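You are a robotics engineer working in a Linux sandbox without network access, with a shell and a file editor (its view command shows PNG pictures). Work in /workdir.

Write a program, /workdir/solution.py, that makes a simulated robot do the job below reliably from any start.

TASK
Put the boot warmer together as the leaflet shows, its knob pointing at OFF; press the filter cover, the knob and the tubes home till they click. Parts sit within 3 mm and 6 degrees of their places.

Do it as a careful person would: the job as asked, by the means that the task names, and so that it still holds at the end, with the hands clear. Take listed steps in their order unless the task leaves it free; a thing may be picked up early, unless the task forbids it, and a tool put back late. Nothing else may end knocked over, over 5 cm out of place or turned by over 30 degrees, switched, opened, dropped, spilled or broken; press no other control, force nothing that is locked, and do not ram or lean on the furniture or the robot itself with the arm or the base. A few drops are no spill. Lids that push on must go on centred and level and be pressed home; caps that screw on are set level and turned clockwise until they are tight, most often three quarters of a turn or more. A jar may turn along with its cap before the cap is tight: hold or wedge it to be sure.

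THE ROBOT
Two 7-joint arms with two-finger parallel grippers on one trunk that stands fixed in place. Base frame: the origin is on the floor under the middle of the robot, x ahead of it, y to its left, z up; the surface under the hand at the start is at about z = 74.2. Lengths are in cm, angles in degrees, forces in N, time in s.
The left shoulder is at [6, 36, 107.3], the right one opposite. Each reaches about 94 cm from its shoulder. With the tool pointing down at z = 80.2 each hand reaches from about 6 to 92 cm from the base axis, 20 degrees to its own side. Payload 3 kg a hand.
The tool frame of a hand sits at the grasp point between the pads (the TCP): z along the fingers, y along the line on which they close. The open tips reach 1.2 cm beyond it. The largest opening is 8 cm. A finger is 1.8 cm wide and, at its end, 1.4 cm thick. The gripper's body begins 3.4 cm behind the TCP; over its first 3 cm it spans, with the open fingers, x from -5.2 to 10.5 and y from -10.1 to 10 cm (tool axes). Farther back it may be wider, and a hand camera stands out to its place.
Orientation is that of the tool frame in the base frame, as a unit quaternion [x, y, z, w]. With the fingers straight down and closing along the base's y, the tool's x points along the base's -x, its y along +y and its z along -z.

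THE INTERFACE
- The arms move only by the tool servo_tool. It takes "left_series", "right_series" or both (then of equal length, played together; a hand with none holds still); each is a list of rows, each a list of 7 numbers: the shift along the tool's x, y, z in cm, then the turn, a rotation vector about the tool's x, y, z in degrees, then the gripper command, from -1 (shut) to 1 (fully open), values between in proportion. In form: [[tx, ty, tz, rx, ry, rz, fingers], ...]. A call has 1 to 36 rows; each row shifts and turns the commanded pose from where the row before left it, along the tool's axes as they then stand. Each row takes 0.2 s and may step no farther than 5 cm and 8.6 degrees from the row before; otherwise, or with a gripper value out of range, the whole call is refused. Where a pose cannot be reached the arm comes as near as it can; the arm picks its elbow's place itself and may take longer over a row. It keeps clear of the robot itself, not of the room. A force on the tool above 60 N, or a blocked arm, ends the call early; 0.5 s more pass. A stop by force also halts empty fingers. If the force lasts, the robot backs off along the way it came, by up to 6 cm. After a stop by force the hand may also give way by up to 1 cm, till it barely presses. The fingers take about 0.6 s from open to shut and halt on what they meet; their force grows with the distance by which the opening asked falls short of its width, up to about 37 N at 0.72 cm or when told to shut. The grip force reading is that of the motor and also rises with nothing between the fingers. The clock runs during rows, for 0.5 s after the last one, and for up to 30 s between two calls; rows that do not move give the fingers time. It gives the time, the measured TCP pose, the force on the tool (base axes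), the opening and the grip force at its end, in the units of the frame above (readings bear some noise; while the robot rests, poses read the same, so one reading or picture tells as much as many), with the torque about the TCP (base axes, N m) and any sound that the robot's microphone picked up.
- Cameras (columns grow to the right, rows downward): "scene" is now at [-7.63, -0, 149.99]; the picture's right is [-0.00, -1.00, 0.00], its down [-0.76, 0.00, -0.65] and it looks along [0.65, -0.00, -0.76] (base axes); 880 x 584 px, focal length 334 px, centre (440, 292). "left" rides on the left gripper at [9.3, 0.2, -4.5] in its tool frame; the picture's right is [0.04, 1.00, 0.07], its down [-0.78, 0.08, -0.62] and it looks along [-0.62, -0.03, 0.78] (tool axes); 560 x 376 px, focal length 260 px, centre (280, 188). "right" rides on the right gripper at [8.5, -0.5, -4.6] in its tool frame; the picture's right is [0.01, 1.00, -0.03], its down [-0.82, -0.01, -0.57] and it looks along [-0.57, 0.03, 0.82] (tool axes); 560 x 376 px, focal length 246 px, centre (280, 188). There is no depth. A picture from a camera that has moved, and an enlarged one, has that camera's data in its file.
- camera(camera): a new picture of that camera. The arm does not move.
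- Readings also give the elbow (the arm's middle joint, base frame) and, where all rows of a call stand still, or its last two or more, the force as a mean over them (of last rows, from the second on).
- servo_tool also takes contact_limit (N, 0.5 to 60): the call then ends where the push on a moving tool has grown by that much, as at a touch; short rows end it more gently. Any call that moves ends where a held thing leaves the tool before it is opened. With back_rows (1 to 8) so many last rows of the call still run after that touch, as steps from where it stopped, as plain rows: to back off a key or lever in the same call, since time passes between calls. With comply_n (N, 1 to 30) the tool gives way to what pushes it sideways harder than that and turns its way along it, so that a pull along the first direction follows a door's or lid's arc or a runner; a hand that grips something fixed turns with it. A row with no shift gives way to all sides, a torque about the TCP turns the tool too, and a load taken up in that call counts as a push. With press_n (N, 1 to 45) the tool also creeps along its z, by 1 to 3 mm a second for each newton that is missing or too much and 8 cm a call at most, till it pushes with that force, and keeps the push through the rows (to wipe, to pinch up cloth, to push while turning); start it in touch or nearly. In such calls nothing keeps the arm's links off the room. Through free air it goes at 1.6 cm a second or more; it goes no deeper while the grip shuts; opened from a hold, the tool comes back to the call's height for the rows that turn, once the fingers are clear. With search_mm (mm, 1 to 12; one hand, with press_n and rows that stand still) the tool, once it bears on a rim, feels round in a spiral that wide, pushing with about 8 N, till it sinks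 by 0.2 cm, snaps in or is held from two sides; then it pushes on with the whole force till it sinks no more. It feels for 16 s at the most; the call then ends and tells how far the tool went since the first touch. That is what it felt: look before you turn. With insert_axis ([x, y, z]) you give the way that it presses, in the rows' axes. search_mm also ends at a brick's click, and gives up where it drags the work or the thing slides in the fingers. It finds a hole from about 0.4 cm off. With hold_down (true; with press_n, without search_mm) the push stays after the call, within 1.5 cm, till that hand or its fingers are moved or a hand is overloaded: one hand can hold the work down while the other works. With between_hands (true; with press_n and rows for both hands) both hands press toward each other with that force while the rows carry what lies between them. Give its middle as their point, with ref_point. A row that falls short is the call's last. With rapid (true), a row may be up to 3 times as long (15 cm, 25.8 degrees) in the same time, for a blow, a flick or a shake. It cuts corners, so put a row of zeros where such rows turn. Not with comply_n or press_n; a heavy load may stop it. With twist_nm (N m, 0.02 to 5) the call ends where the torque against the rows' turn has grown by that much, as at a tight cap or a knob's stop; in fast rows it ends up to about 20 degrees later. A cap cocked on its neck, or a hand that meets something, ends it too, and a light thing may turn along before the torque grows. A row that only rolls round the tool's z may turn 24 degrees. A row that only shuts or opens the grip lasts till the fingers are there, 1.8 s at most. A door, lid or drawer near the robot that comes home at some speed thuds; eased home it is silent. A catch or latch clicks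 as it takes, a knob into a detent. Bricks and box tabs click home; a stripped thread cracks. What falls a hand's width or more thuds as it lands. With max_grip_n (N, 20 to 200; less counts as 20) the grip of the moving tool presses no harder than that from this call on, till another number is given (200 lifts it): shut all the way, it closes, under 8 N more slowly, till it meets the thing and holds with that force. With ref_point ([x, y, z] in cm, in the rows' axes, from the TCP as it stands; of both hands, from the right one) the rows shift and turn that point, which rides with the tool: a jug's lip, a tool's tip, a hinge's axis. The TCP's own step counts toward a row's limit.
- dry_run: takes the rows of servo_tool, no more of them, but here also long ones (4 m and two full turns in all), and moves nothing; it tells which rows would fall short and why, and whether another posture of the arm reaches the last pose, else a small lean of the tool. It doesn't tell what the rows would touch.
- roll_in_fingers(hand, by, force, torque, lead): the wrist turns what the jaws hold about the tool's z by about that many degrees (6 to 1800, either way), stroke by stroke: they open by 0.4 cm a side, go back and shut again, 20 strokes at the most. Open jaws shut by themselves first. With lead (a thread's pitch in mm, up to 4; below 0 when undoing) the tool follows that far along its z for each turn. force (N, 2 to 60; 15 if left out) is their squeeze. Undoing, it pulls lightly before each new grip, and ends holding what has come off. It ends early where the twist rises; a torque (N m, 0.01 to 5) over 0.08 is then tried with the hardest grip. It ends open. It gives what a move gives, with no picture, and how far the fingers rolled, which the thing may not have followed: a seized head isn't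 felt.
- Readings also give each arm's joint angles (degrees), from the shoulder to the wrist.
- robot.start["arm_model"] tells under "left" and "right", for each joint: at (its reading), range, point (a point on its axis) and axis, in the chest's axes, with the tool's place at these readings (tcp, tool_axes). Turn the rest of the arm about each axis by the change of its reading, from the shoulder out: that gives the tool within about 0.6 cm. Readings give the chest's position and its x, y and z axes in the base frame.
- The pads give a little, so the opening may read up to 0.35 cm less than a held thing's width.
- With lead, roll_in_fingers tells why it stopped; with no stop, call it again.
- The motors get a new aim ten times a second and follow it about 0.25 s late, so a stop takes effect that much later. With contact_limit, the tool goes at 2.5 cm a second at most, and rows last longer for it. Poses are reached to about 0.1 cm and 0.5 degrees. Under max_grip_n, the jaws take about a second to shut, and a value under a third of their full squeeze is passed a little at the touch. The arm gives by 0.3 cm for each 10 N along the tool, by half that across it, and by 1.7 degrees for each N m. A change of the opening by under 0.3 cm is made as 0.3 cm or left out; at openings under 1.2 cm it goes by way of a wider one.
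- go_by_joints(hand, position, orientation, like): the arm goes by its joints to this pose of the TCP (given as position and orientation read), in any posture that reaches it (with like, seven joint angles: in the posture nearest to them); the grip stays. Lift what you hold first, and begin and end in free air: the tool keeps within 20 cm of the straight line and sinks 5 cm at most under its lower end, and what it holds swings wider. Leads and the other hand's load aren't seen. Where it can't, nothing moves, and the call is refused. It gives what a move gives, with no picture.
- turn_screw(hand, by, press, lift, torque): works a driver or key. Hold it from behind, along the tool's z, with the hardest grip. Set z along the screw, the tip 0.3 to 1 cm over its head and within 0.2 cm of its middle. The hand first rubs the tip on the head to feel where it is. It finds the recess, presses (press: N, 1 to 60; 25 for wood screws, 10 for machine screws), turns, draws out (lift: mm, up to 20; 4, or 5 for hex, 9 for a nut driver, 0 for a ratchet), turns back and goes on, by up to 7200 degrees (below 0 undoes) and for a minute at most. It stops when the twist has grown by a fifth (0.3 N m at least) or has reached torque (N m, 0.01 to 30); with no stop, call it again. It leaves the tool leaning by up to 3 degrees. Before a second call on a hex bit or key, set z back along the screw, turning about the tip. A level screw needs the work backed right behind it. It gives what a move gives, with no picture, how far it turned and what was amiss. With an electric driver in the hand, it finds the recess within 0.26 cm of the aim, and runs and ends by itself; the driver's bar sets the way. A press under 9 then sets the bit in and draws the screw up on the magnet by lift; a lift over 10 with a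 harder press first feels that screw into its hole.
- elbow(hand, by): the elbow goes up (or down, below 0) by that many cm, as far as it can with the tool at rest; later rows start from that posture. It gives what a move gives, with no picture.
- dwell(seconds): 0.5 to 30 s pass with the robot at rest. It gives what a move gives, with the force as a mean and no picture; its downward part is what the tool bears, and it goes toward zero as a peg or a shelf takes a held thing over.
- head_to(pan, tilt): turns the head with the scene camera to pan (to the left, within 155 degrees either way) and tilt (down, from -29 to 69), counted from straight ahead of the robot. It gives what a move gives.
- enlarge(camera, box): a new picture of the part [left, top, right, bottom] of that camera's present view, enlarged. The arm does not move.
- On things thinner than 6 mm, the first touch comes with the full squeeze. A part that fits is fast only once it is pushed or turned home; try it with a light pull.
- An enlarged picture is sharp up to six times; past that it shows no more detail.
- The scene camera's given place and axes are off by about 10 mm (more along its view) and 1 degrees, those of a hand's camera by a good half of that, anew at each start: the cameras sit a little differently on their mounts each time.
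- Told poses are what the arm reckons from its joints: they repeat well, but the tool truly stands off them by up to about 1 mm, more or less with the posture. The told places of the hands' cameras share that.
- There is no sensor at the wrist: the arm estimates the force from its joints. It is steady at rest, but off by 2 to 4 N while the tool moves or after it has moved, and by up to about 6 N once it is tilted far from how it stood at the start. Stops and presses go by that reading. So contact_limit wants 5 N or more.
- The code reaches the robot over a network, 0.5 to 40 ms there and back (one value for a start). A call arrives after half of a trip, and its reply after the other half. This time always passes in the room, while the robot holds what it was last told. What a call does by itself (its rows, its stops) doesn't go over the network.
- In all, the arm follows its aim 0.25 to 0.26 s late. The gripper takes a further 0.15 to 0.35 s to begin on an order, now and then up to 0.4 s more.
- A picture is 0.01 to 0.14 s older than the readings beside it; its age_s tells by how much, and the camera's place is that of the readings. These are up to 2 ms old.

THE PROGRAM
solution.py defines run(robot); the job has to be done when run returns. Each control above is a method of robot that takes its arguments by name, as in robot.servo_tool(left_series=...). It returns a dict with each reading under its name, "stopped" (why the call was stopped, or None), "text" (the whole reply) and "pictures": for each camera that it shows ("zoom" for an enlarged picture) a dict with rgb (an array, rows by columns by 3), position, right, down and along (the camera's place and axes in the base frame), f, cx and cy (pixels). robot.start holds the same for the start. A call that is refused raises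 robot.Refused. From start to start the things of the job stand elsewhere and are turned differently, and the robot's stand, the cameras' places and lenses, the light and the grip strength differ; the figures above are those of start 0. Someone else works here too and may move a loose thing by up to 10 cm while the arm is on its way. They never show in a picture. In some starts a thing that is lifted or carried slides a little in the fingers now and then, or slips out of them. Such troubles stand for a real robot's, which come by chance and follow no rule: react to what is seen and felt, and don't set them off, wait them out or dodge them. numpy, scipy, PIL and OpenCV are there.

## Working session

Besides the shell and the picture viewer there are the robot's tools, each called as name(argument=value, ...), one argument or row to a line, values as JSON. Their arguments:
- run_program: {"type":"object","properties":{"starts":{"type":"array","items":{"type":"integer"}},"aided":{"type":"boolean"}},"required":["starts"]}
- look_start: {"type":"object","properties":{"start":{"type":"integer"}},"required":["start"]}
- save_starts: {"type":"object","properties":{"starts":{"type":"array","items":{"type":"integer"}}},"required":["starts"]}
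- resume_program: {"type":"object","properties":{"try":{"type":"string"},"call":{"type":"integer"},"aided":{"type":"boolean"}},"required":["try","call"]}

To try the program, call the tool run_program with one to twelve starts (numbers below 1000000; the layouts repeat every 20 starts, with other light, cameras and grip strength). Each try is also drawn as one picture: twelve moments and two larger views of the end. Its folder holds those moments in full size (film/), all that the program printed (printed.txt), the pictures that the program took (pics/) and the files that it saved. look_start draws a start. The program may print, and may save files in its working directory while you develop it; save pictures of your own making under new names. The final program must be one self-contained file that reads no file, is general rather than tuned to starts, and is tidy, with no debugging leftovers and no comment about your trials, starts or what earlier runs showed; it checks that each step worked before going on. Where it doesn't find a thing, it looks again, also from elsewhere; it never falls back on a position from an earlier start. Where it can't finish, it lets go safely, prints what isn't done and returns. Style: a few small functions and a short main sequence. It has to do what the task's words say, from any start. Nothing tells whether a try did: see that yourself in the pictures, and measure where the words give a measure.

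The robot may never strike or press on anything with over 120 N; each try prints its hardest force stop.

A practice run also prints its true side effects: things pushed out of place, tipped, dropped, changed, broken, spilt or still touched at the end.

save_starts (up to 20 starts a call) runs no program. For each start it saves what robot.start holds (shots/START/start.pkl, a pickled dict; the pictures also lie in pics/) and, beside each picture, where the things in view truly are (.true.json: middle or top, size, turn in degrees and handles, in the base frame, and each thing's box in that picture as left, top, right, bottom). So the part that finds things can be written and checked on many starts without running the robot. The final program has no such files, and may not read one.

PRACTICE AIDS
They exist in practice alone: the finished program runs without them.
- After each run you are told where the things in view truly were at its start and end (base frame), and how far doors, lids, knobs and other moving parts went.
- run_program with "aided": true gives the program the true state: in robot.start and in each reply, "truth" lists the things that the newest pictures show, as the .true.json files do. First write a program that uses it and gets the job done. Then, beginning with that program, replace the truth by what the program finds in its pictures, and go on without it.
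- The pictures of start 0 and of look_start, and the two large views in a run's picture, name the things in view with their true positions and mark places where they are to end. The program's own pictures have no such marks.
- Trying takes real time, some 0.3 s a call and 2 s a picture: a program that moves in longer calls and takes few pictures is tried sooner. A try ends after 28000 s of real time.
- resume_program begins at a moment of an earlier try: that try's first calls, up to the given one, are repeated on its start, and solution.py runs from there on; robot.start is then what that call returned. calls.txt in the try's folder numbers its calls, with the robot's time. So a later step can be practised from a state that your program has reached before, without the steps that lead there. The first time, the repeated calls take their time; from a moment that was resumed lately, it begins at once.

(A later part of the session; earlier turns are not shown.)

```bash
cd /workdir && dev/sum.sh 042 | cut -c1-700
```

```text
== 042_start102
47:felR0 ok 66:covR0  ok 92:knoR0 !95 the knob does not lie as it was seen. 98:knoR0 srch  ok 123:cupR0>away 138:tubR30 ok 166:tubL15 ok 200:cupR0 (208 servo_tool r {} stopped in row 5 (right hand): the held thing left the tool []) 225:cupR0 (233 servo_tool r {} stopped in row 4 (right hand): the held thing left the tool ['heard: thud']) 248:cupR0 (255 servo_tool r {} stopped in row 4 (right hand): the held thing left the tool []) 269:cupR0 ok 286:cupR0 ok 302:nozR0 ok 319:nozR0 ok 335 The boot warmer is put together. 336 VERDICT [] clicks 4 336 real 832 s, cpu 116
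== 042_start103
47:felL15 !59 the felt does not sit well in the fingers. 66:felL22 ok 89:covR0 ok 107:knoR0  ok 133:cupR0>away (141 servo_tool r {} stopped in row 23 (right hand): the held thing left the tool []) 147:nozR0>away 162:tubR45  ok 197:tubL15 srch  ok 238:cupR0 ok 255:cupR0 ok 273:nozR0 ok 289:nozR0 (297 servo_tool r {} stopped in row 12 (right hand): the held thing left the tool ['heard: thud']) 306:nozL15 ok 335 The boot warmer is put together. 336 VERDICT [] clicks 4 336 real 849 s, cpu 115
== 042_start106
56:felR0 !68 the felt does not sit well in the fingers. 72:felR0 !84 the felt does not sit well in the fingers. 87:felR0 !99 the felt does not sit well in the fingers. 102:felL8 ok 121:covR0 ok 138:knoR30 srch  ok 165:tubR0>away 181:tubR30  ok 218:tubL30  ok 259:cupR0 ok 275:cupL15 ok 292:nozL0 ok 307:nozR0 ok 322 The boot warmer is put together. 323 VERDICT [] clicks 4 323 real 812 s, cpu 112
== 042_start108
58:felL0 ok 76:covL0 ok 94:knoR15 srch  ok 124:PUSH tube [-0.3   6.99  0.  ] 136:tubL14>away 149:tubL15 ok 176:tubL15 (191 servo_tool l {} stopped in row 31 (left hand): the held thing left the tool ['heard: thud, thud']) <195 bad [tube err [ 0.74 -0.12 -0.02]]> 195:tubL45 ok 224:cupL0 ok 242:cupL0 ok 261:nozR0 ok 279:nozR0 ok 297 The boot warmer is put together. 298 VERDICT [] clicks 4 298 real 819 s, cpu 115
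== 042_start109
50:felR0 ok 70:covL0  ok 100:knoR0  ok 123:tubR45  ok 160:tubR45  ok 192:cupL0 ok 207:cupL0 ok 226:nozL0 ok 242:nozL0 ok 260 The boot warmer is put together. 261 VERDICT [] clicks 4 261 real 745 s, cpu 110
== 042_start110
47:felR0 ok 65:covL30 ok 84:knoL0 srch  ok 112:tubR0  ok 138:tubR45  ok 178:cupR0 ok 194:cupL0 ok 211:nozL0 ok 226:nozR0 srch ok 245 The boot warmer is put together. 246 VERDICT [] clicks 4 246 real 733 s, cpu 94
== 042_start111
<38 bad [cup err [-0.77 -0.04  0.04], nozzle err [-1.27  0.02  0.04], knob err [-1.17  0.08 -0> 50:felR0 ok 70:covL15 ok 91:knoR0  ok 118:tubR45  ok 149:tubL15 srch  ok 181:cupR0 ok 197:cupR15 ok 218:nozR0 ok 233:nozR0 ok 251 The boot warmer is put together. 252 VERDICT [] clicks 4 252 real 681 s, cpu 88
== 042_start112
<37 bad [tube err [-0.87 -0.16 -0.03]]> 55:nozL0>away 69:felL0 ok 87:covR15 srch  ok 117:knoL0 srch  ok 144:tubR47  ok 173:tubL17  ok 210:cupL0 ok 227:cupL0 ok 243:nozL0 ok 260:nozL30 ok 277 The boot warmer is put together. 278 VERDICT [] clicks 4 278 real 786 s, cpu 119
== 042_start114
<40 bad [tube err [-1.3   0.18  0.07]]> 52:felL0 ok 70:covR0 ok 88:knoL15 srch  ok 114:nozL15>away 127:PUSH tube [-2.99  0.29  0.  ] 138:tubR0  ok 167:tubR30  ok 199:cupL0 ok 215:cupL0 ok 233:nozR0 ok 250:nozL0 ok 265 The boot warmer is put together. 266 VERDICT ['nozzle 0.25 0', 'nozzle 0.26 0'] clicks 4 266 real 738 s, cpu 113
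== 042_start117
50:felL15 ok 69:covR0  ok 98:knoL15  ok 123:PUSH tube [ 0.16 -7.   -0.  ] 133:tubR45>away 149:tubL0  ok 174:tubL15 (187 servo_tool l {} stopped in row 31 (left hand): the held thing left the tool ['heard: thud']) 191:tubR15 srch  ok 223:cupR0 ok 239:cupR0 ok 255:nozL0 ok 272:nozR0 (281 servo_tool r {} stopped in row 6 (right hand): the held thing left the tool []) 289:nozR0 ok 305 The boot warmer is put together. 306 VERDICT [] clicks 4 306 real 845 s, cpu 135
== 042_start118
49:nozR0>away 63:felR0 ok 81:nozL0>away 94:covL15 ok 112:knoL0 srch  ok 142:tubR45  ok 178:tubR38  ok 213:cupR0 ok 229:cupL0 ok 244:nozR0 ok 261:nozR0 ok 278 The boot warmer is put together. 279 VERDICT [] clicks 4 279 real 777 s, cpu 103
== 042_start135
<37 missing [knob]> 51:felL0 !63 the felt does not sit well in the fingers. 66:felL0 ok 85:PUSH cover [-1.6  -2.54 -0.  ] 94:covL7 srch  ok 128:knoR45>away 140:knoR15  ok 164:tubL0 ok 183:tubL30  ok 221:cupR0 ok 241:cupL15 srch ok 259:nozL0 ok 276:nozL0 ok 294 The boot warmer is put together. 295 VERDICT [] clicks 4 295 real 791 s, cpu 110
```

```bash
cd /workdir && cat build.sh && wc -l src/*.py && cat src/a_geom.py src/b_shapes.py src/c_kit.py
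```

```text
#!/bin/bash
cd /workdir; cat src/*.py $@ > solution.py; python3 -m pyflakes solution.py 2>/dev/null | head; python3 -c "import ast;ast.parse(open('solution.py').read())"; wc -l solution.py
   92 src/a_geom.py
   96 src/b_shapes.py
   93 src/c_kit.py
  160 src/d_view.py
  212 src/e_find.py
   92 src/f_kin.py
  146 src/g_robot.py
  179 src/h_bench.py
  184 src/i_plan.py
  232 src/j_survey.py
  287 src/k_act.py
  133 src/l_way.py
   58 src/m_main.py
 1964 total
"""Assemble the boot warmer: felt, cover, knob (at OFF), tubes, drip cups, nozzles.

Things are found by matching the edges and colours of simple shape models to the pictures. The
cameras are calibrated on the base, moves are checked against a model of the arms and of what stands
on the table, and every part is measured in the hand before it goes in and in its seat afterwards.
Lengths are in cm, angles in degrees, poses are 4 x 4 matrices in the robot's base frame.
"""
import copy
import itertools
import re
from collections import namedtuple

import cv2
import numpy as np
from scipy.spatial.transform import Rotation

HANDS = ("left", "right")
UP = np.array([0.0, 0.0, 1.0])


# ---------------------------------------------------------------- poses

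def shift(x=0.0, y=0.0, z=0.0):
    pose = np.eye(4)
    pose[:3, 3] = x, y, z
    return pose


def turn(x=0.0, y=0.0, z=0.0):
    """The turn by this rotation vector."""
    pose = np.eye(4)
    pose[:3, :3] = cv2.Rodrigues(np.radians([x, y, z]))[0]
    return pose


def inverse(pose):
    return np.linalg.inv(pose)


def apply(pose, points):
    return np.asarray(points) @ pose[:3, :3].T + pose[:3, 3]


def place_of(pose):
    return pose[:3, 3]


def yaw_of(pose):
    return np.degrees(np.arctan2(pose[1, 0], pose[0, 0]))


def tilt_of(pose):
    return np.degrees(np.arccos(np.clip(pose[2, 2], -1, 1)))


def turn_between(a, b):
    """The rotation vector, in a's axes, that takes a to b."""
    return Rotation.from_matrix(a[:3, :3].T @ b[:3, :3]).as_rotvec(degrees=True)


def norm(vectors):
    return np.linalg.norm(vectors, axis=-1)


def unit(vectors):
    return vectors / np.maximum(norm(vectors), 1e-9)[..., None]


def distance(a, b):
    return norm(place_of(a) - place_of(b))


def wrap(angle, period=360):
    return (angle + period / 2) % period - period / 2


def raised(pose, height):
    return shift(z=height) @ pose


def pointing_down(yaw, pitch=0):
    """An attitude of the tool. At yaw 0 its camera is on the robot's side; a pitch above 0 lifts the camera."""
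    return turn(z=yaw) @ turn(y=180 + pitch)


def nudged(pose, change):
    """The pose shifted by change[:3] and turned about its own origin by change[3:6], in base axes."""
    moved = turn(*change[3:6]) @ pose
    moved[:3, 3] = place_of(pose) + change[:3]
    return moved


# ---------------------------------------------------------------- shapes

def subdivided(points, scale=1.0, step=0.5):
    """The polyline with extra points, so that no piece is longer than step."""
    points = np.array(points, float)
    pieces = [np.linspace(a, b, int(norm((b - a) * scale) / step) + 1, endpoint=False)
              for a, b in zip(points, points[1:])]
    return np.vstack(pieces + [points[-1]])


class Solid:
    """A profile of (offset, height) points swept round an axis, or round a rectangle of half sizes `half`."""

    CELL = 0.025

    def __init__(self, profile, half=(0, 0), at=(0, 0)):
        self.profile, self.half, self.at = np.array(profile, float), np.array(half, float), np.array(at, float)
        cells = self.cells(self.profile[:, 0], self.profile[:, 1])
        section = np.zeros(cells.max(axis=0)[::-1] + 3, np.uint8)
        self.section = cv2.erode(cv2.fillPoly(section, [cells], 1), np.ones((5, 5))) > 0

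    def cells(self, offset, height):
        return np.stack([(offset + self.half.min()) / self.CELL, height / self.CELL + 2], -1).astype(np.int32)

    def contains(self, points):
        x, y = np.abs(points[..., 0] - self.at[0]), np.abs(points[..., 1] - self.at[1])
        offset = np.maximum(x - self.half[0], y - self.half[1]) if self.half.any() else np.hypot(x, y)
        cells = np.clip(self.cells(offset, points[..., 2]), 0, np.array(self.section.shape[::-1]) - 1)
        return self.section[cells[..., 1], cells[..., 0]]

    def edges(self):
        """For each edge of the mesh: its middle, its run and the normals of the faces beside it."""
        if self.half.any():
            corners = [(1, -1), (1, 1), (-1, 1), (-1, -1), (1, -1)]
            ring = subdivided(corners, self.half, 0.35)[:-1]
        else:
            angles = np.radians(np.arange(0, 360, 7.5))
            ring = np.c_[np.cos(angles), np.sin(angles)]
        profile = subdivided(self.profile)
        flat = self.at + ring[:, None] * (self.half + profile[:, :1])
        here = np.dstack([flat, np.broadcast_to(profile[:, 1], flat.shape[:2])])
        beside = np.roll(here, -1, axis=0)
        normals = unit(np.cross(beside[:, 1:] - here[:, :-1], here[:, 1:] - beside[:, :-1]))
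        level = [(here + beside)[:, 1:-1] / 2, (beside - here)[:, 1:-1], normals[:, :-1], normals[:, 1:]]
        rising = [(here[:, 1:] + here[:, :-1]) / 2, np.diff(here, axis=1), normals, np.roll(normals, 1, axis=0)]
        return np.concatenate([np.stack(group, 2).reshape(-1, 4, 3) for group in (level, rising)])


def block(half, height):
    return Solid([(-min(half), 0), (0, 0), (0, height), (-min(half), height)], half)


def stripe(half, at, height):
    return Solid([(0, height - 0.01), (0, height), (-min(half), height)], half, at)


class Shape:
    """A thing made of solids. Its origin is its middle, and `scale` turns the solids' lengths into cm."""

    def __init__(self, solids, scale):
        self.bodies = [solid for solid in solids if solid.section.any()]
        self.round = not solids[0].half.any()
        edges = np.concatenate([solid.edges() for solid in solids])
        self.size = np.ptp(edges[:, 0], axis=0) * scale
        self.scale, self.middle = scale, UP * self.size / 2
        edges[:, :2] *= scale
        edges[:, 0] -= self.middle
        bend = np.sum(edges[:, 2] * edges[:, 3], axis=1)
        real = (bend < 0.9999) & (norm(edges[:, 1]) > 0.02)
        self.edges, self.sharp = edges[real], bend[real] < 0.75
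        cloud = np.random.default_rng(0).uniform(-0.5, 0.5, (1000, 3)) * self.size
        self.inner_points = cloud[self.contains(cloud)][:40]
        self.corners = self.edges[:, 0]

    def contains(self, points):
        return np.any([solid.contains((points + self.middle) / self.scale) for solid in self.bodies], axis=0)

    def end(self, side):
        """The shape with only the edges of its last quarter along x, on this side."""
        end, keep = copy.copy(self), self.edges[:, 0, 0] * np.sign(side) > self.size[0] / 4
        end.edges, end.sharp = self.edges[keep], self.sharp[keep]
        return end

    def hides(self, points, eye, depth):
        """Which points have the shape between them and the eye, within `depth` of them."""
        steps = np.geomspace(0.6, depth, 36) - 0.5
        return self.contains(points[:, None] + unit(eye - points)[:, None] * steps[:, None]).any(axis=1)

    def outline(self, eye):
        """Middles and runs of the creases and silhouette edges that show from the eye."""
        front = np.einsum("nkd,nd->nk", self.edges[:, 2:], eye - self.edges[:, 0]) > 0
        edges = self.edges[np.where(self.sharp, front.any(axis=1), front[:, 0] != front[:, 1])]
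        edges = edges[~self.hides(edges[:, 0], eye, norm(self.size))]
        return edges[:, 0], edges[:, 1]


# ---------------------------------------------------------------- the kit

DECK, FRAME_TOP, SOCKET_TOP, TUBE_LENGTH = 4.5, 5.17, 6.4, 13.0
FRAME, SPINDLE, SOCKETS = (-3.92, -3.29), (4.33, -3.44), [(-5.375, 3.135), (5.375, 3.135)]
USUAL_SCALE, ROUGH_TABLE_HEIGHT = 1.15, 74.2


def arc(centre, radii, start, stop, points=5):
    angles = np.radians(np.linspace(start, stop, points))
    return list(np.add(centre, np.c_[np.cos(angles), np.sin(angles)] * radii))


def rings(*corners):
    """A closed profile through these corners."""
    start = np.mean([corners[0], corners[-1]], axis=0)
    return [start, *corners, start]


SOLIDS = {
    "base": [
        Solid([(-6.5, 0), *arc((-0.78, 0.8), 0.78, -90, 0), *arc((-0.74, DECK - 0.74), 0.74, 0, 90), (-6.5, DECK)],
              half=(9.5, 6.5)),
        *[Solid(rings((2.08, DECK), (2.08, 6.32), (2, SOCKET_TOP), (1.72, SOCKET_TOP), (1.58, 6.26), (1.58, DECK)),
                at=socket) for socket in SOCKETS],
        Solid(rings((0, DECK), (0, FRAME_TOP), (-0.21, FRAME_TOP), (-0.21, DECK)), half=(2.66, 1.87), at=FRAME),
        *[stripe((0.155, 1.25), np.add(FRAME, (0.482 * k, 0)), DECK + 0.02) for k in range(-4, 5)],
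        Solid([(0.25, DECK), (0.25, 5.3), (0, 5.37)], at=SPINDLE)],
    "felt": [block((2.35, 1.57), 1.55)],
    "cover": [Solid([(-2.245, 1.63), (-0.31, 1.63), (-0.31, 0), (0, 0), (0, 1.96), (-2.245, 1.96)], half=(3.03, 2.245)),
              *[stripe((0.168, 1.31), (0.69 * k, 0), 1.97) for k in range(-3, 4)]],
    "knob": [Solid([(0, 0), (1.26, 0), (1.26, 1.3), (1.13, 1.5), (0, 1.5)]), stripe((0.565, 0.14), (-0.565, 0), 1.53)],
    "tube": [Solid(rings((1.558, 0), (1.558, TUBE_LENGTH), (1.3, TUBE_LENGTH), (1.3, 0)))],
    "cup": [Solid(rings((2.51, 0), (2.51, 1.46), (2.27, 1.46), (2.27, 0.47), (1.61, 0.47), (1.61, 0)))],
    "nozzle": [Solid([(0, 0), (1.08, 0), (1.21, 0.12), (1.22, 1.3), (1.89, 1.3), (1.89, 4.25), (1.64, 5.33),
                      (1.0, 6.08), (0, 6.3)])],
}

# Ranges of lightness and of warmth (red over blue), as logarithms of their ratio to the table's.
COLOURS = {
    "base": ((-1.5, -0.1), (-0.9, -0.2)), "felt": ((-0.45, 1.0), (-0.12, 0.15)), "cover": ((-1.3, 0.5), (0.4, 3.0)),
    "knob": ((-0.45, 1.0), (-0.15, 0.2)), "tube": ((-0.7, 0.6), (-0.3, 0.07)), "cup": ((-1.3, 0.5), (0.4, 3.0)),
    "nozzle": ((-2.2, -0.4), (-0.25, 0.1)),
}

# How a part usually rests, and how else it may: its turn, and the yaw after which it looks the same.
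RESTS = {"base": [(turn(), 360)], "felt": [(turn(), 180)], "cover": [(turn(), 180)], "knob": [(turn(), 0)],
         "tube": [(turn(x=90), 180), (turn(), 0)], "cup": [(turn(), 0)], "nozzle": [(turn(), 0)]}
ODD_RESTS = {"felt": [(turn(x=90), 180), (turn(y=90), 180)],
             "cover": [(turn(x=90), 360), (turn(y=90), 360), (turn(x=180), 180)],
             "knob": [(turn(x=90), 360), (turn(x=180), 0)], "tube": [],
             "cup": [(turn(x=90), 360), (turn(x=180), 0)], "nozzle": [(turn(x=90), 360)]}

# The leaflet's steps. `spot` and `floor` tell where on the base the part's underside ends up,
# `rim` is the height at which it meets the seat's edge if it comes down off centre.
Seat = namedtuple("Seat", "name spot floor rim")
TUBE_TOP = DECK + TUBE_LENGTH
SEATS = [Seat("felt", FRAME, DECK, FRAME_TOP), Seat("cover", FRAME, DECK, FRAME_TOP), Seat("knob", SPINDLE, DECK, 5.36),
         *[Seat("tube", socket, DECK, SOCKET_TOP) for socket in SOCKETS],
         *[Seat("cup", socket, SOCKET_TOP, TUBE_TOP) for socket in SOCKETS],
         *[Seat("nozzle", socket, TUBE_TOP - 1.3, TUBE_TOP) for socket in SOCKETS]]
# The parts that click home, each with the opening at which the fingertips bear on its top.
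CLICKING = {"cover": 2.4, "knob": 1.3, "tube": 2.0}


class Kind(Shape):
    """One sort of part of the kit."""

    def __init__(self, name, scale):
        super().__init__(SOLIDS[name], scale)
        self.name, self.flat = name, self.size[2] < self.size[1]

    def half_extent(self, direction):
        """How far the part reaches from its middle in this direction of its own axes."""
        x, y, z = np.abs(direction) * self.size / 2
        return (np.hypot(x, y) if self.round else x + y) + z

    def clearest(self, view):
        """The view in which the part stands out best from the table."""
        return view.vivid() if self.name == "tube" else view

    def resting(self, attitude, spot):
        """The pose in which the part, turned like this, rests on this point of the table."""
        pose = attitude.copy()
        pose[:3, 3] = spot + UP * self.half_extent(attitude[2, :3])
        return pose

    def symmetries(self, pointer_counts=True):
        """The turns after which the part sits just as well."""
        step = 360 if self.name == "knob" and pointer_counts else 15 if self.round else 180
        flips = (0, 180) if self.name in ("felt", "tube") else (0,)
        return np.array([turn(z=yaw) @ turn(x=flip) for yaw in range(0, 360, step) for flip in flips])
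```

```bash
cd /workdir && cat src/d_view.py src/e_find.py
```

```text
# ---------------------------------------------------------------- pictures

def camera_pose(picture):
    pose = shift(*picture["position"])
    pose[:3, :3] = Rotation.from_matrix(np.c_[picture["right"], picture["down"], picture["along"]]).as_matrix()
    return pose


def blurred(layer, width):
    return cv2.GaussianBlur(layer, (0, 0), width)


def edge_energy(tones):
    """Per pixel: the squared gradient as a vector of doubled angle, and its length."""
    dx, dy = (cv2.Sobel(tones, -1, *order, scale=1 / 8) for order in ((1, 0), (0, 1)))
    return np.dstack([(dx * dx - dy * dy).sum(axis=2), (2 * dx * dy).sum(axis=2), (dx * dx + dy * dy).sum(axis=2)])


def crisp_edges(rgb):
    """The layer of edge normals as doubled angles: of length 1 on a sharp edge, 0 on soft shadows and plain faces."""
    fine, coarse = (edge_energy(blurred(np.log(rgb + np.float32(40)), width)) for width in (1, 3))
    excess = np.maximum(np.sqrt(fine[..., 2:]) - np.sqrt(coarse[..., 2:]), 0) ** 2
    return unit(fine[..., :2]) * excess / (excess + 0.015 ** 2)


def doubled(normals):
    x, y = normals[..., 0], normals[..., 1]
    return np.stack([x * x - y * y, 2 * x * y], -1)


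class View:
    """A picture with its camera, whose told pose is put right by `correction`."""

    def __init__(self, picture, correction=np.eye(4), table_tone=0):
        self.pose = camera_pose(picture) @ correction
        self.focal = picture["f"]
        self.centre = np.array([picture["cx"], picture["cy"]]) - 0.5
        self.size = np.array(picture["rgb"].shape[1::-1])
        self.colours = blurred(picture["rgb"].astype(np.float32), 0.9) + 15
        self.tones = np.log(self.colours) - np.float32(table_tone)
        self.lightness, self.warmth = self.tones.mean(axis=2), self.tones[..., 0] - self.tones[..., 2]
        self.crisp = crisp_edges(picture["rgb"])
        self.open = np.pad(np.ones(self.size[::-1] - 6, np.float32), 3)

    def at(self, pose):
        view = copy.copy(self)
        view.pose = pose
        return view

    def vivid(self):
        """The view with its hues much stronger: a grey tube differs from the table in little else."""
        view = copy.copy(self)
        boost = blurred(self.warmth, 0.7).clip(-0.4, 0.4)[..., None] * np.float32([4, 0, -4])
        view.tones, view.colours = self.tones + boost, self.colours * np.exp(boost)
        view.crisp = crisp_edges(view.colours)
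        return view

    def depth(self, points):
        return np.maximum((points - place_of(self.pose)) @ self.pose[:3, 2], 0.1)

    def project(self, points):
        across = (points - place_of(self.pose)) @ self.pose[:3, :2]
        return self.centre + self.focal * across / self.depth(points)[..., None]

    def shows(self, points):
        return self.sample(self.project(points), self.open) > 0.5

    def sample(self, pixels, layer):
        if not pixels.size:
            return np.zeros(pixels.shape[:-1] + layer.shape[2:])
        grid = pixels.reshape(len(pixels), -1, 2).astype(np.float32)
        values = cv2.remap(layer, grid, None, cv2.INTER_LINEAR, borderMode=cv2.BORDER_REPLICATE)
        return values.reshape(pixels.shape[:-1] + layer.shape[2:])

    def tone_at(self, points):
        """The usual logarithmic colour at those of these points that show."""
        return np.median(self.sample(self.project(points[self.shows(points)]), np.log(self.colours)), axis=0)

    def past(self, bodies):
        """The view without what these convex bodies, each given by its corners, cover."""
        view = copy.copy(self)
        view.open = self.open.copy()
        for corners in bodies:
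            if self.depth(corners).max() > 1:
                hull = cv2.convexHull(np.clip(self.project(corners), -3e4, 3e4).astype(np.int32))
                cv2.polylines(cv2.fillConvexPoly(view.open, hull, 0), [hull], True, 0, 5)
        return view

    def coloured(self, lightness, warmth):
        """The layer that is 1 where lightness and warmth lie in these ranges."""
        return (cv2.inRange(self.lightness, *lightness) & cv2.inRange(self.warmth, *warmth) > 0).astype(np.float32)

    def grain(self, blur):
        """A layer like that of the crisp edges, but smeared out by so many pixels."""
        energy = blurred(edge_energy(blurred(self.tones, blur / 2)), blur) * blur ** 2
        return energy[..., :2] * self.open[..., None] / (energy[..., 2:] + 0.05 ** 2)


def sized(pose, scale):
    return pose @ np.diag([scale, scale, scale, 1.0])


def visible_edges(shape, pose, view):
    """The shape's edge points that the view shows, with their normals and lengths in the picture."""
    points, runs = shape.outline(apply(inverse(pose), place_of(view.pose)))
    along = view.project(apply(pose, points + runs / 2)) - view.project(apply(pose, points - runs / 2))
    keep = view.shows(apply(pose, points))
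    return points[keep], unit(along[keep, ::-1] * [1, -1]), norm(along[keep])


def match_edges(shape, pose, view, reach):
    """Pair the shape's edge points with the picture's edges within `reach` cm of them."""
    points, normals, lengths = visible_edges(shape, pose, view)
    if not len(points):
        return points, normals, normals, lengths
    pixels = view.project(apply(pose, points))
    per_cm = view.focal / view.depth(apply(pose, points))
    steps = np.linspace(-1, 1, 25)
    spans = np.maximum(reach * per_cm, 2.5)[:, None] * normals
    sideways = normals[:, ::-1] * [1, -1] * np.clip(lengths / 3, 1, 3)[:, None]
    grid = (pixels[:, None, None] + steps[:, None, None] * spans[:, None, None]
            + np.array([[-1], [0], [1]]) * sideways[:, None, None])
    gap = (normals * np.maximum(norm(spans) / 12, 1)[:, None])[:, None, None]
    outer, inner = (view.sample(grid + way, view.colours).mean(axis=2) for way in (gap, -gap))
    rise, contrast = norm(outer - inner), norm(np.log(outer / inner))[:, 1:-1]
    before, middle, after = rise[:, :-2], rise[:, 1:-1], rise[:, 2:]
    merit = ((middle >= before) & (middle > after)) * contrast / (contrast + 0.15) * np.exp(-1.5 * steps[1:-1] ** 2)
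    best = np.arange(len(points)), merit.argmax(axis=1)
    vertex = (before - after)[best] / np.minimum(2 * (before + after - 2 * middle)[best], -1e-6)
    found = pixels + (steps[1:-1][best[1]] + np.clip(vertex, -1, 1) / 12)[:, None] * spans
    trust = (merit[best] > 0) * np.clip((contrast[best] - 0.02) / 0.1, 0, 1) * lengths / per_cm
    return points, found, normals / per_cm[:, None], trust


def improved(x, model, matches, spread, tolerance):
    """The model's parameters after one robust step toward these matches."""
    def misses(x):
        return np.concatenate([np.sum((view.project(apply(pose, points)) - found) * normals, axis=1)
                               for (_, pose, view), (points, found, normals, _) in zip(model(x), matches)])

    free = np.flatnonzero(spread)
    changes, trust, miss = np.diag(spread)[free], np.concatenate([match[3] for match in matches]), misses(x)
    slopes = np.stack([(misses(x + 1e-3 * change) - miss) / 1e-3 for change in changes], 1)
    step = np.zeros(len(free))
    for _ in range(5):
        weights = trust / (tolerance ** 2 + (miss + slopes @ step) ** 2)
        step = -np.linalg.solve(slopes.T * weights @ slopes + np.eye(len(free)),
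                                slopes.T @ (weights * miss) + x[free] / np.take(spread, free))
    return x + step @ changes


def fit_edges(model, spread, reaches):
    """The parameters, expected within `spread` of zero, for which the (shape, pose, view) triples
    that model(parameters) lists lie best on the pictures' edges."""
    x = np.zeros(len(spread))
    for reach in reaches:
        x = improved(x, model, [match_edges(*triple, reach) for triple in model(x)], spread, 0.3 * reach)
    return x


# ---------------------------------------------------------------- finding things

# How far a fit may stray from its start: along x, y and z, and about them.
ON_TABLE, ADRIFT = (1, 1, 0, 0, 0, 10), (1, 1, 1, 3, 3, 5)
LEANING, FROM_AFAR = (1, 1, 1, 12, 12, 12), (0, 1, 1, 3, 3, 5)
SURE, LIKELY = 0.5, 0.35
ENOUGH = {"felt": 0.6, "cover": 0.6, "knob": 0.62, "tube": 0.5, "cup": 0.7, "nozzle": 0.65}


def square(centre, radius, step):
    """A level grid of points about the centre."""
    count = max(1, round(2 * radius / step))
    line = (np.arange(count) - (count - 1) / 2) * step
    return centre + np.stack(np.meshgrid(line, line, 0, indexing="ij"), -1).reshape(-1, 3)


def refined(kind, pose, view, spread=ON_TABLE, reaches=(0.7, 0.5, 0.3, 0.2, 0.1)):
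    """The pose near this one in which the part's edges lie best on the picture's."""
    return nudged(pose, fit_edges(lambda x: [(kind, nudged(pose, x), view)], spread, reaches))


def aimed(knob, pose, view):
    """The knob's pose turned so that its pointer lies on the red mark, and whether such a mark is in full view."""
    angles = np.radians(np.arange(0, 360, 2))
    rays = -np.c_[np.cos(angles), np.sin(angles), 0 * angles][:, None] * np.linspace(0.4, 1, 6)[:, None]
    rays = apply(pose, rays * knob.scale + knob.middle)
    red = view.sample(view.project(rays), view.warmth).mean(axis=1)
    red -= np.median(red)
    mark = np.maximum(red - red.max() / 2, 0)
    marked = red.max() > 0.08 and view.shows(rays[mark > 0]).mean() > 0.9
    return pose @ turn(z=np.angle(mark @ np.exp(1j * angles), deg=True)), marked


def share_shown(kind, pose, view):
    return view.shows(apply(pose, kind.inner_points)).mean()


def edge_support(shape, pose, view):
    """From 0 to 1: how much of the shape's visible edges the picture bears out."""
    points, normals, lengths = visible_edges(shape, pose, view)
    if len(points) < 8:
        return 0.0
    pixels = view.project(apply(pose, points))
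    slack = max(0.7, 0.05 * view.focal / view.depth(place_of(pose)))
    met = view.sample(pixels[:, None] + np.linspace(-slack, slack, 5)[:, None] * normals[:, None], view.crisp)
    return np.average(np.einsum("nkd,nd->nk", met, doubled(normals)).max(axis=1).clip(0), weights=lengths)


def support(kind, pose, view):
    """From 0 to 1: how well edges and colours bear out that the part is there, as far as the view shows it."""
    inner = apply(pose, kind.inner_points)
    inner = inner[view.shows(inner)]
    if len(inner) < 5:
        return 0.0
    colour = view.sample(view.project(inner), view.coloured(*COLOURS[kind.name])).mean()
    return edge_support(kind, pose, view) * np.interp(colour, (0.6, 0.95) if kind.name == "felt" else (0, 0.7), (0, 1))


def share_bluer(kind, pose, view):
    """The share of the part's edges along which it is bluer than what shows beside it."""
    points, normals, lengths = visible_edges(kind, pose, view)
    pixels, gap = view.project(apply(pose, points)), 0.6 * normals * view.focal / view.depth(place_of(pose))
    own = np.median(view.sample(view.project(apply(pose, kind.inner_points)), view.warmth))
    beside = np.maximum(view.sample(pixels + gap, view.warmth), view.sample(pixels - gap, view.warmth))
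    return lengths @ (beside > own + 0.015) / max(lengths.sum(), 1)


def settled(kind, pose, view, spread=ON_TABLE):
    """The support for the part near this pose, and its refined pose."""
    pose, marked = refined(kind, pose, view, spread), True
    if kind.name == "knob" and apply(inverse(pose), place_of(view.pose))[2] > 0:
        pose = refined(kind, aimed(kind, pose, view)[0], view, spread, (0.3, 0.2, 0.1))
        pose, marked = aimed(kind, pose, view)
    return support(kind, pose, view) * (1 if marked else 0.5), pose


def askew(kind, pose, view):
    """The same for a part that leans on something, whichever way."""
    starts = [nudged(pose, np.r_[0, 0, 0, apply(turn(z=yaw_of(pose) + bearing), [tilt, 0, 0])])
              for bearing in range(0, 360, 45) for tilt in (20, 40)]
    return best_of(settled(kind, followed([Thing(kind, start)], view, 1.5) @ start, view, LEANING) for start in starts)


def guesses(kind, rests, view, centre, radius, bodies=(), step=0.45):
    """Rough scores and poses of the part within a level square about the centre, outside these bodies."""
    depth = norm(centre - place_of(view.pose))
    grain = view.grain(max(1.2, 0.38 * step * view.focal / depth))
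    colour = view.coloured(*COLOURS[kind.name]) * view.open
    width = int(kind.size[1] * 1.4 * view.focal / depth) + 1
    promise = np.minimum(cv2.blur(colour, (width, width)) / 0.12, cv2.blur(norm(grain), (width, width)) / 0.06)
    tile = 2 * radius / np.ceil(2 * radius / (0.22 * depth))
    for middle, (rest, period) in itertools.product(square(centre, radius, tile), rests):
        offsets = square(np.zeros(3), tile / 2, step)
        spots = place_of(kind.resting(rest, middle)) + offsets
        offsets = offsets[(view.sample(view.project(spots), promise) > 1) & view.shows(spots) & (least_gaps(bodies, spots) > 0.5)]
        for yaw in np.arange(0, max(period, 1), 200 * step / kind.size.max()) if len(offsets) else []:
            pose = kind.resting(turn(z=yaw) @ rest, middle)
            score = shifted_scores(kind, pose, offsets, view, grain, colour)
            for best in np.argsort(-score)[:12]:
                yield score[best], shift(*offsets[best]) @ pose


def shifted_scores(kind, pose, offsets, view, grain, colour):
    points, runs = kind.outline(apply(inverse(pose), place_of(view.pose)))
    along = view.project(apply(pose, points + runs / 2)) - view.project(apply(pose, points - runs / 2))
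    lengths = np.cumsum(norm(along))
    chosen = np.searchsorted(lengths, np.linspace(0, lengths[-1], 56, endpoint=False))
    met = view.sample(view.project(apply(pose, points[chosen]) + offsets[:, None]), grain)
    inner = view.sample(view.project(apply(pose, kind.inner_points[:12]) + offsets[:, None]), colour)
    return -np.einsum("nkd,kd->n", met, doubled(unit(along[chosen]))) / 56 * np.minimum(inner.mean(axis=1) / 0.7, 1)


def likeliest(kind, scored_poses, count):
    """The best poses, leaving out those that only repeat a better one."""
    chosen = []
    for _, pose in sorted(scored_poses, key=lambda guess: -guess[0]):
        if all(distance(pose, other) > kind.size[1] / 2 or pose[2, :3] @ other[2, :3] < 0.9 for other in chosen):
            chosen.append(pose)
            if len(chosen) == count:
                break
    return chosen


def best_of(scored):
    return max(scored, key=lambda entry: entry[0], default=(0, None))


def find_base(view, centre, radius, scales):
    """The support, pose and scale of the base about this point of the table."""
    found = [(0, None, None)]
    for kind in (Kind("base", scale) for scale in scales):
        for pose in likeliest(kind, guesses(kind, RESTS["base"], view, centre, radius, step=0.9), 1):
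            for start in (pose, pose @ turn(z=180)):
                x = fit_edges(lambda x: [(kind, sized(nudged(start, x), 1 + x[6]), view)],
                              (*ON_TABLE, np.std(scales)), (1.2, 0.8, 0.5, 0.3, 0.2))
                found.append((support(kind, sized(nudged(start, x), 1 + x[6]), view), nudged(start, x),
                              kind.scale * (1 + x[6])))
    return best_of(found)


def followed(things, view, radius, yaws=(0,)):
    """The level motion, within this radius and by one of these yaws, after which the things lie best on the view."""
    offsets, pivot = square(np.zeros(3), radius, 0.3), shift(*place_of(things[0].pose))
    grain = view.grain(max(1.2, 0.2 * view.focal / view.depth(place_of(pivot))))
    colours = {thing.kind: view.coloured(*COLOURS[thing.kind.name]) for thing in things}
    found = []
    for motion in (pivot @ turn(z=yaw) @ inverse(pivot) for yaw in yaws):
        scores = sum(shifted_scores(thing.kind, motion @ thing.pose, offsets, view, grain, colours[thing.kind])
                     * thing.kind.size.max() for thing in things)
        found.append((scores.max(), shift(*offsets[scores.argmax()]) @ motion))
    return best_of(found)[1]


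def calibration(base, pose, views, middle_height=None):
    """From (camera, view) pairs that show the base: the least support, its pose and scale, the cameras' corrections."""
    cameras = sorted({camera for camera, _ in views})

    def corrections(x):
        return {camera: shift(*c[:3]) @ turn(*c[3:]) for camera, c in zip(cameras, x[7:].reshape(-1, 6))}

    def model(x):
        return [(base, sized(nudged(pose, x), 1 + x[6]), view.at(view.pose @ corrections(x)[camera]))
                for camera, view in views]

    spread = np.r_[2, 2, 1 if middle_height is None else 0, 0, 0, 3, 0.03,
                   np.repeat([1.0 if camera == "scene" else 0.5 for camera in cameras], 6)]
    x = np.zeros(len(spread))
    x[2] = 0 if middle_height is None else middle_height - pose[2, 3]
    for radius in (6, 2, 0.5):
        matches = [match_edges(base, refined(base, followed([Thing(base, there)], view, radius) @ there, view, ADRIFT), view, 0.1)
                   for _, there, view in model(x)]
        for tolerance in (1, 0.3, 0.1):
            x = improved(x, model, matches, spread, tolerance)
    return min(support(*triple) for triple in model(x)), nudged(pose, x), base.scale * (1 + x[6]), corrections(x)


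def foot_line(view, beyond):
    """The ends of the nearest long edge of paper that runs across the table beyond this point, or None."""
    across, ahead = np.meshgrid(np.arange(-60, 90.0), np.arange(7, 55, 0.2))
    paper = cv2.dilate(view.coloured((-0.2, 1.5), (-0.2, 0.3)), np.ones((12, 1)), anchor=(0, 11))
    edges = view.crisp * np.roll(paper, 4, axis=0)[..., None]
    found = []
    for yaw in np.arange(-20, 20, 0.5):
        points = apply(shift(*beyond) @ turn(z=yaw), np.dstack([ahead, across, 0 * ahead]))
        pixels = view.project(points)
        met = -np.sum(view.sample(pixels, edges) * doubled(unit(pixels[:, 1:2] - pixels[:, :1])), axis=2)
        total = np.cumsum(np.where(view.shows(points), np.maximum(met, 0) - 0.5, 0.001), axis=1)
        gain = total - np.minimum.accumulate(total, axis=1)
        for row in np.flatnonzero(gain.max(axis=1) > 9):
            last = gain[row].argmax()
            ends = points[row, [total[row, :last].argmin(), last]]
            found.append((gain[row, last] - ends[:, 0].mean(), ends))
    return best_of(found)[1]


def clutter_discs(view, centre):
    """Middles and radii of discs that cover the rough things on the table about the centre."""
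    count, step = 220, 0.5
    points = square(centre, count * step / 2, step).reshape(count, count, 3)
    pixels = view.project(points)
    energy = blurred(edge_energy(view.colours), 1.5)
    roughness = cv2.medianBlur((4 * np.sqrt(np.abs(energy[..., 2] - norm(energy[..., :2])))).astype(np.uint8), 15)
    rough = np.float32(roughness > 2.5 * np.median(roughness) + 2)
    foreign = view.shows(points) & (view.sample(pixels, view.coloured((-0.3, 0.6), (-0.2, 0.2))) < 0.5)
    radii = cv2.distanceTransform(cv2.medianBlur(foreign.astype(np.uint8), 5), cv2.DIST_L2, 5) * step
    radii = np.minimum(radii, 9) * view.sample(pixels, rough).round()
    while radii.max() > 1.8:
        middle, radius = points.reshape(-1, 3)[radii.argmax()], radii.max()
        radii[norm(points - middle) < 0.8 * radius] = 0
        yield middle, radius
```

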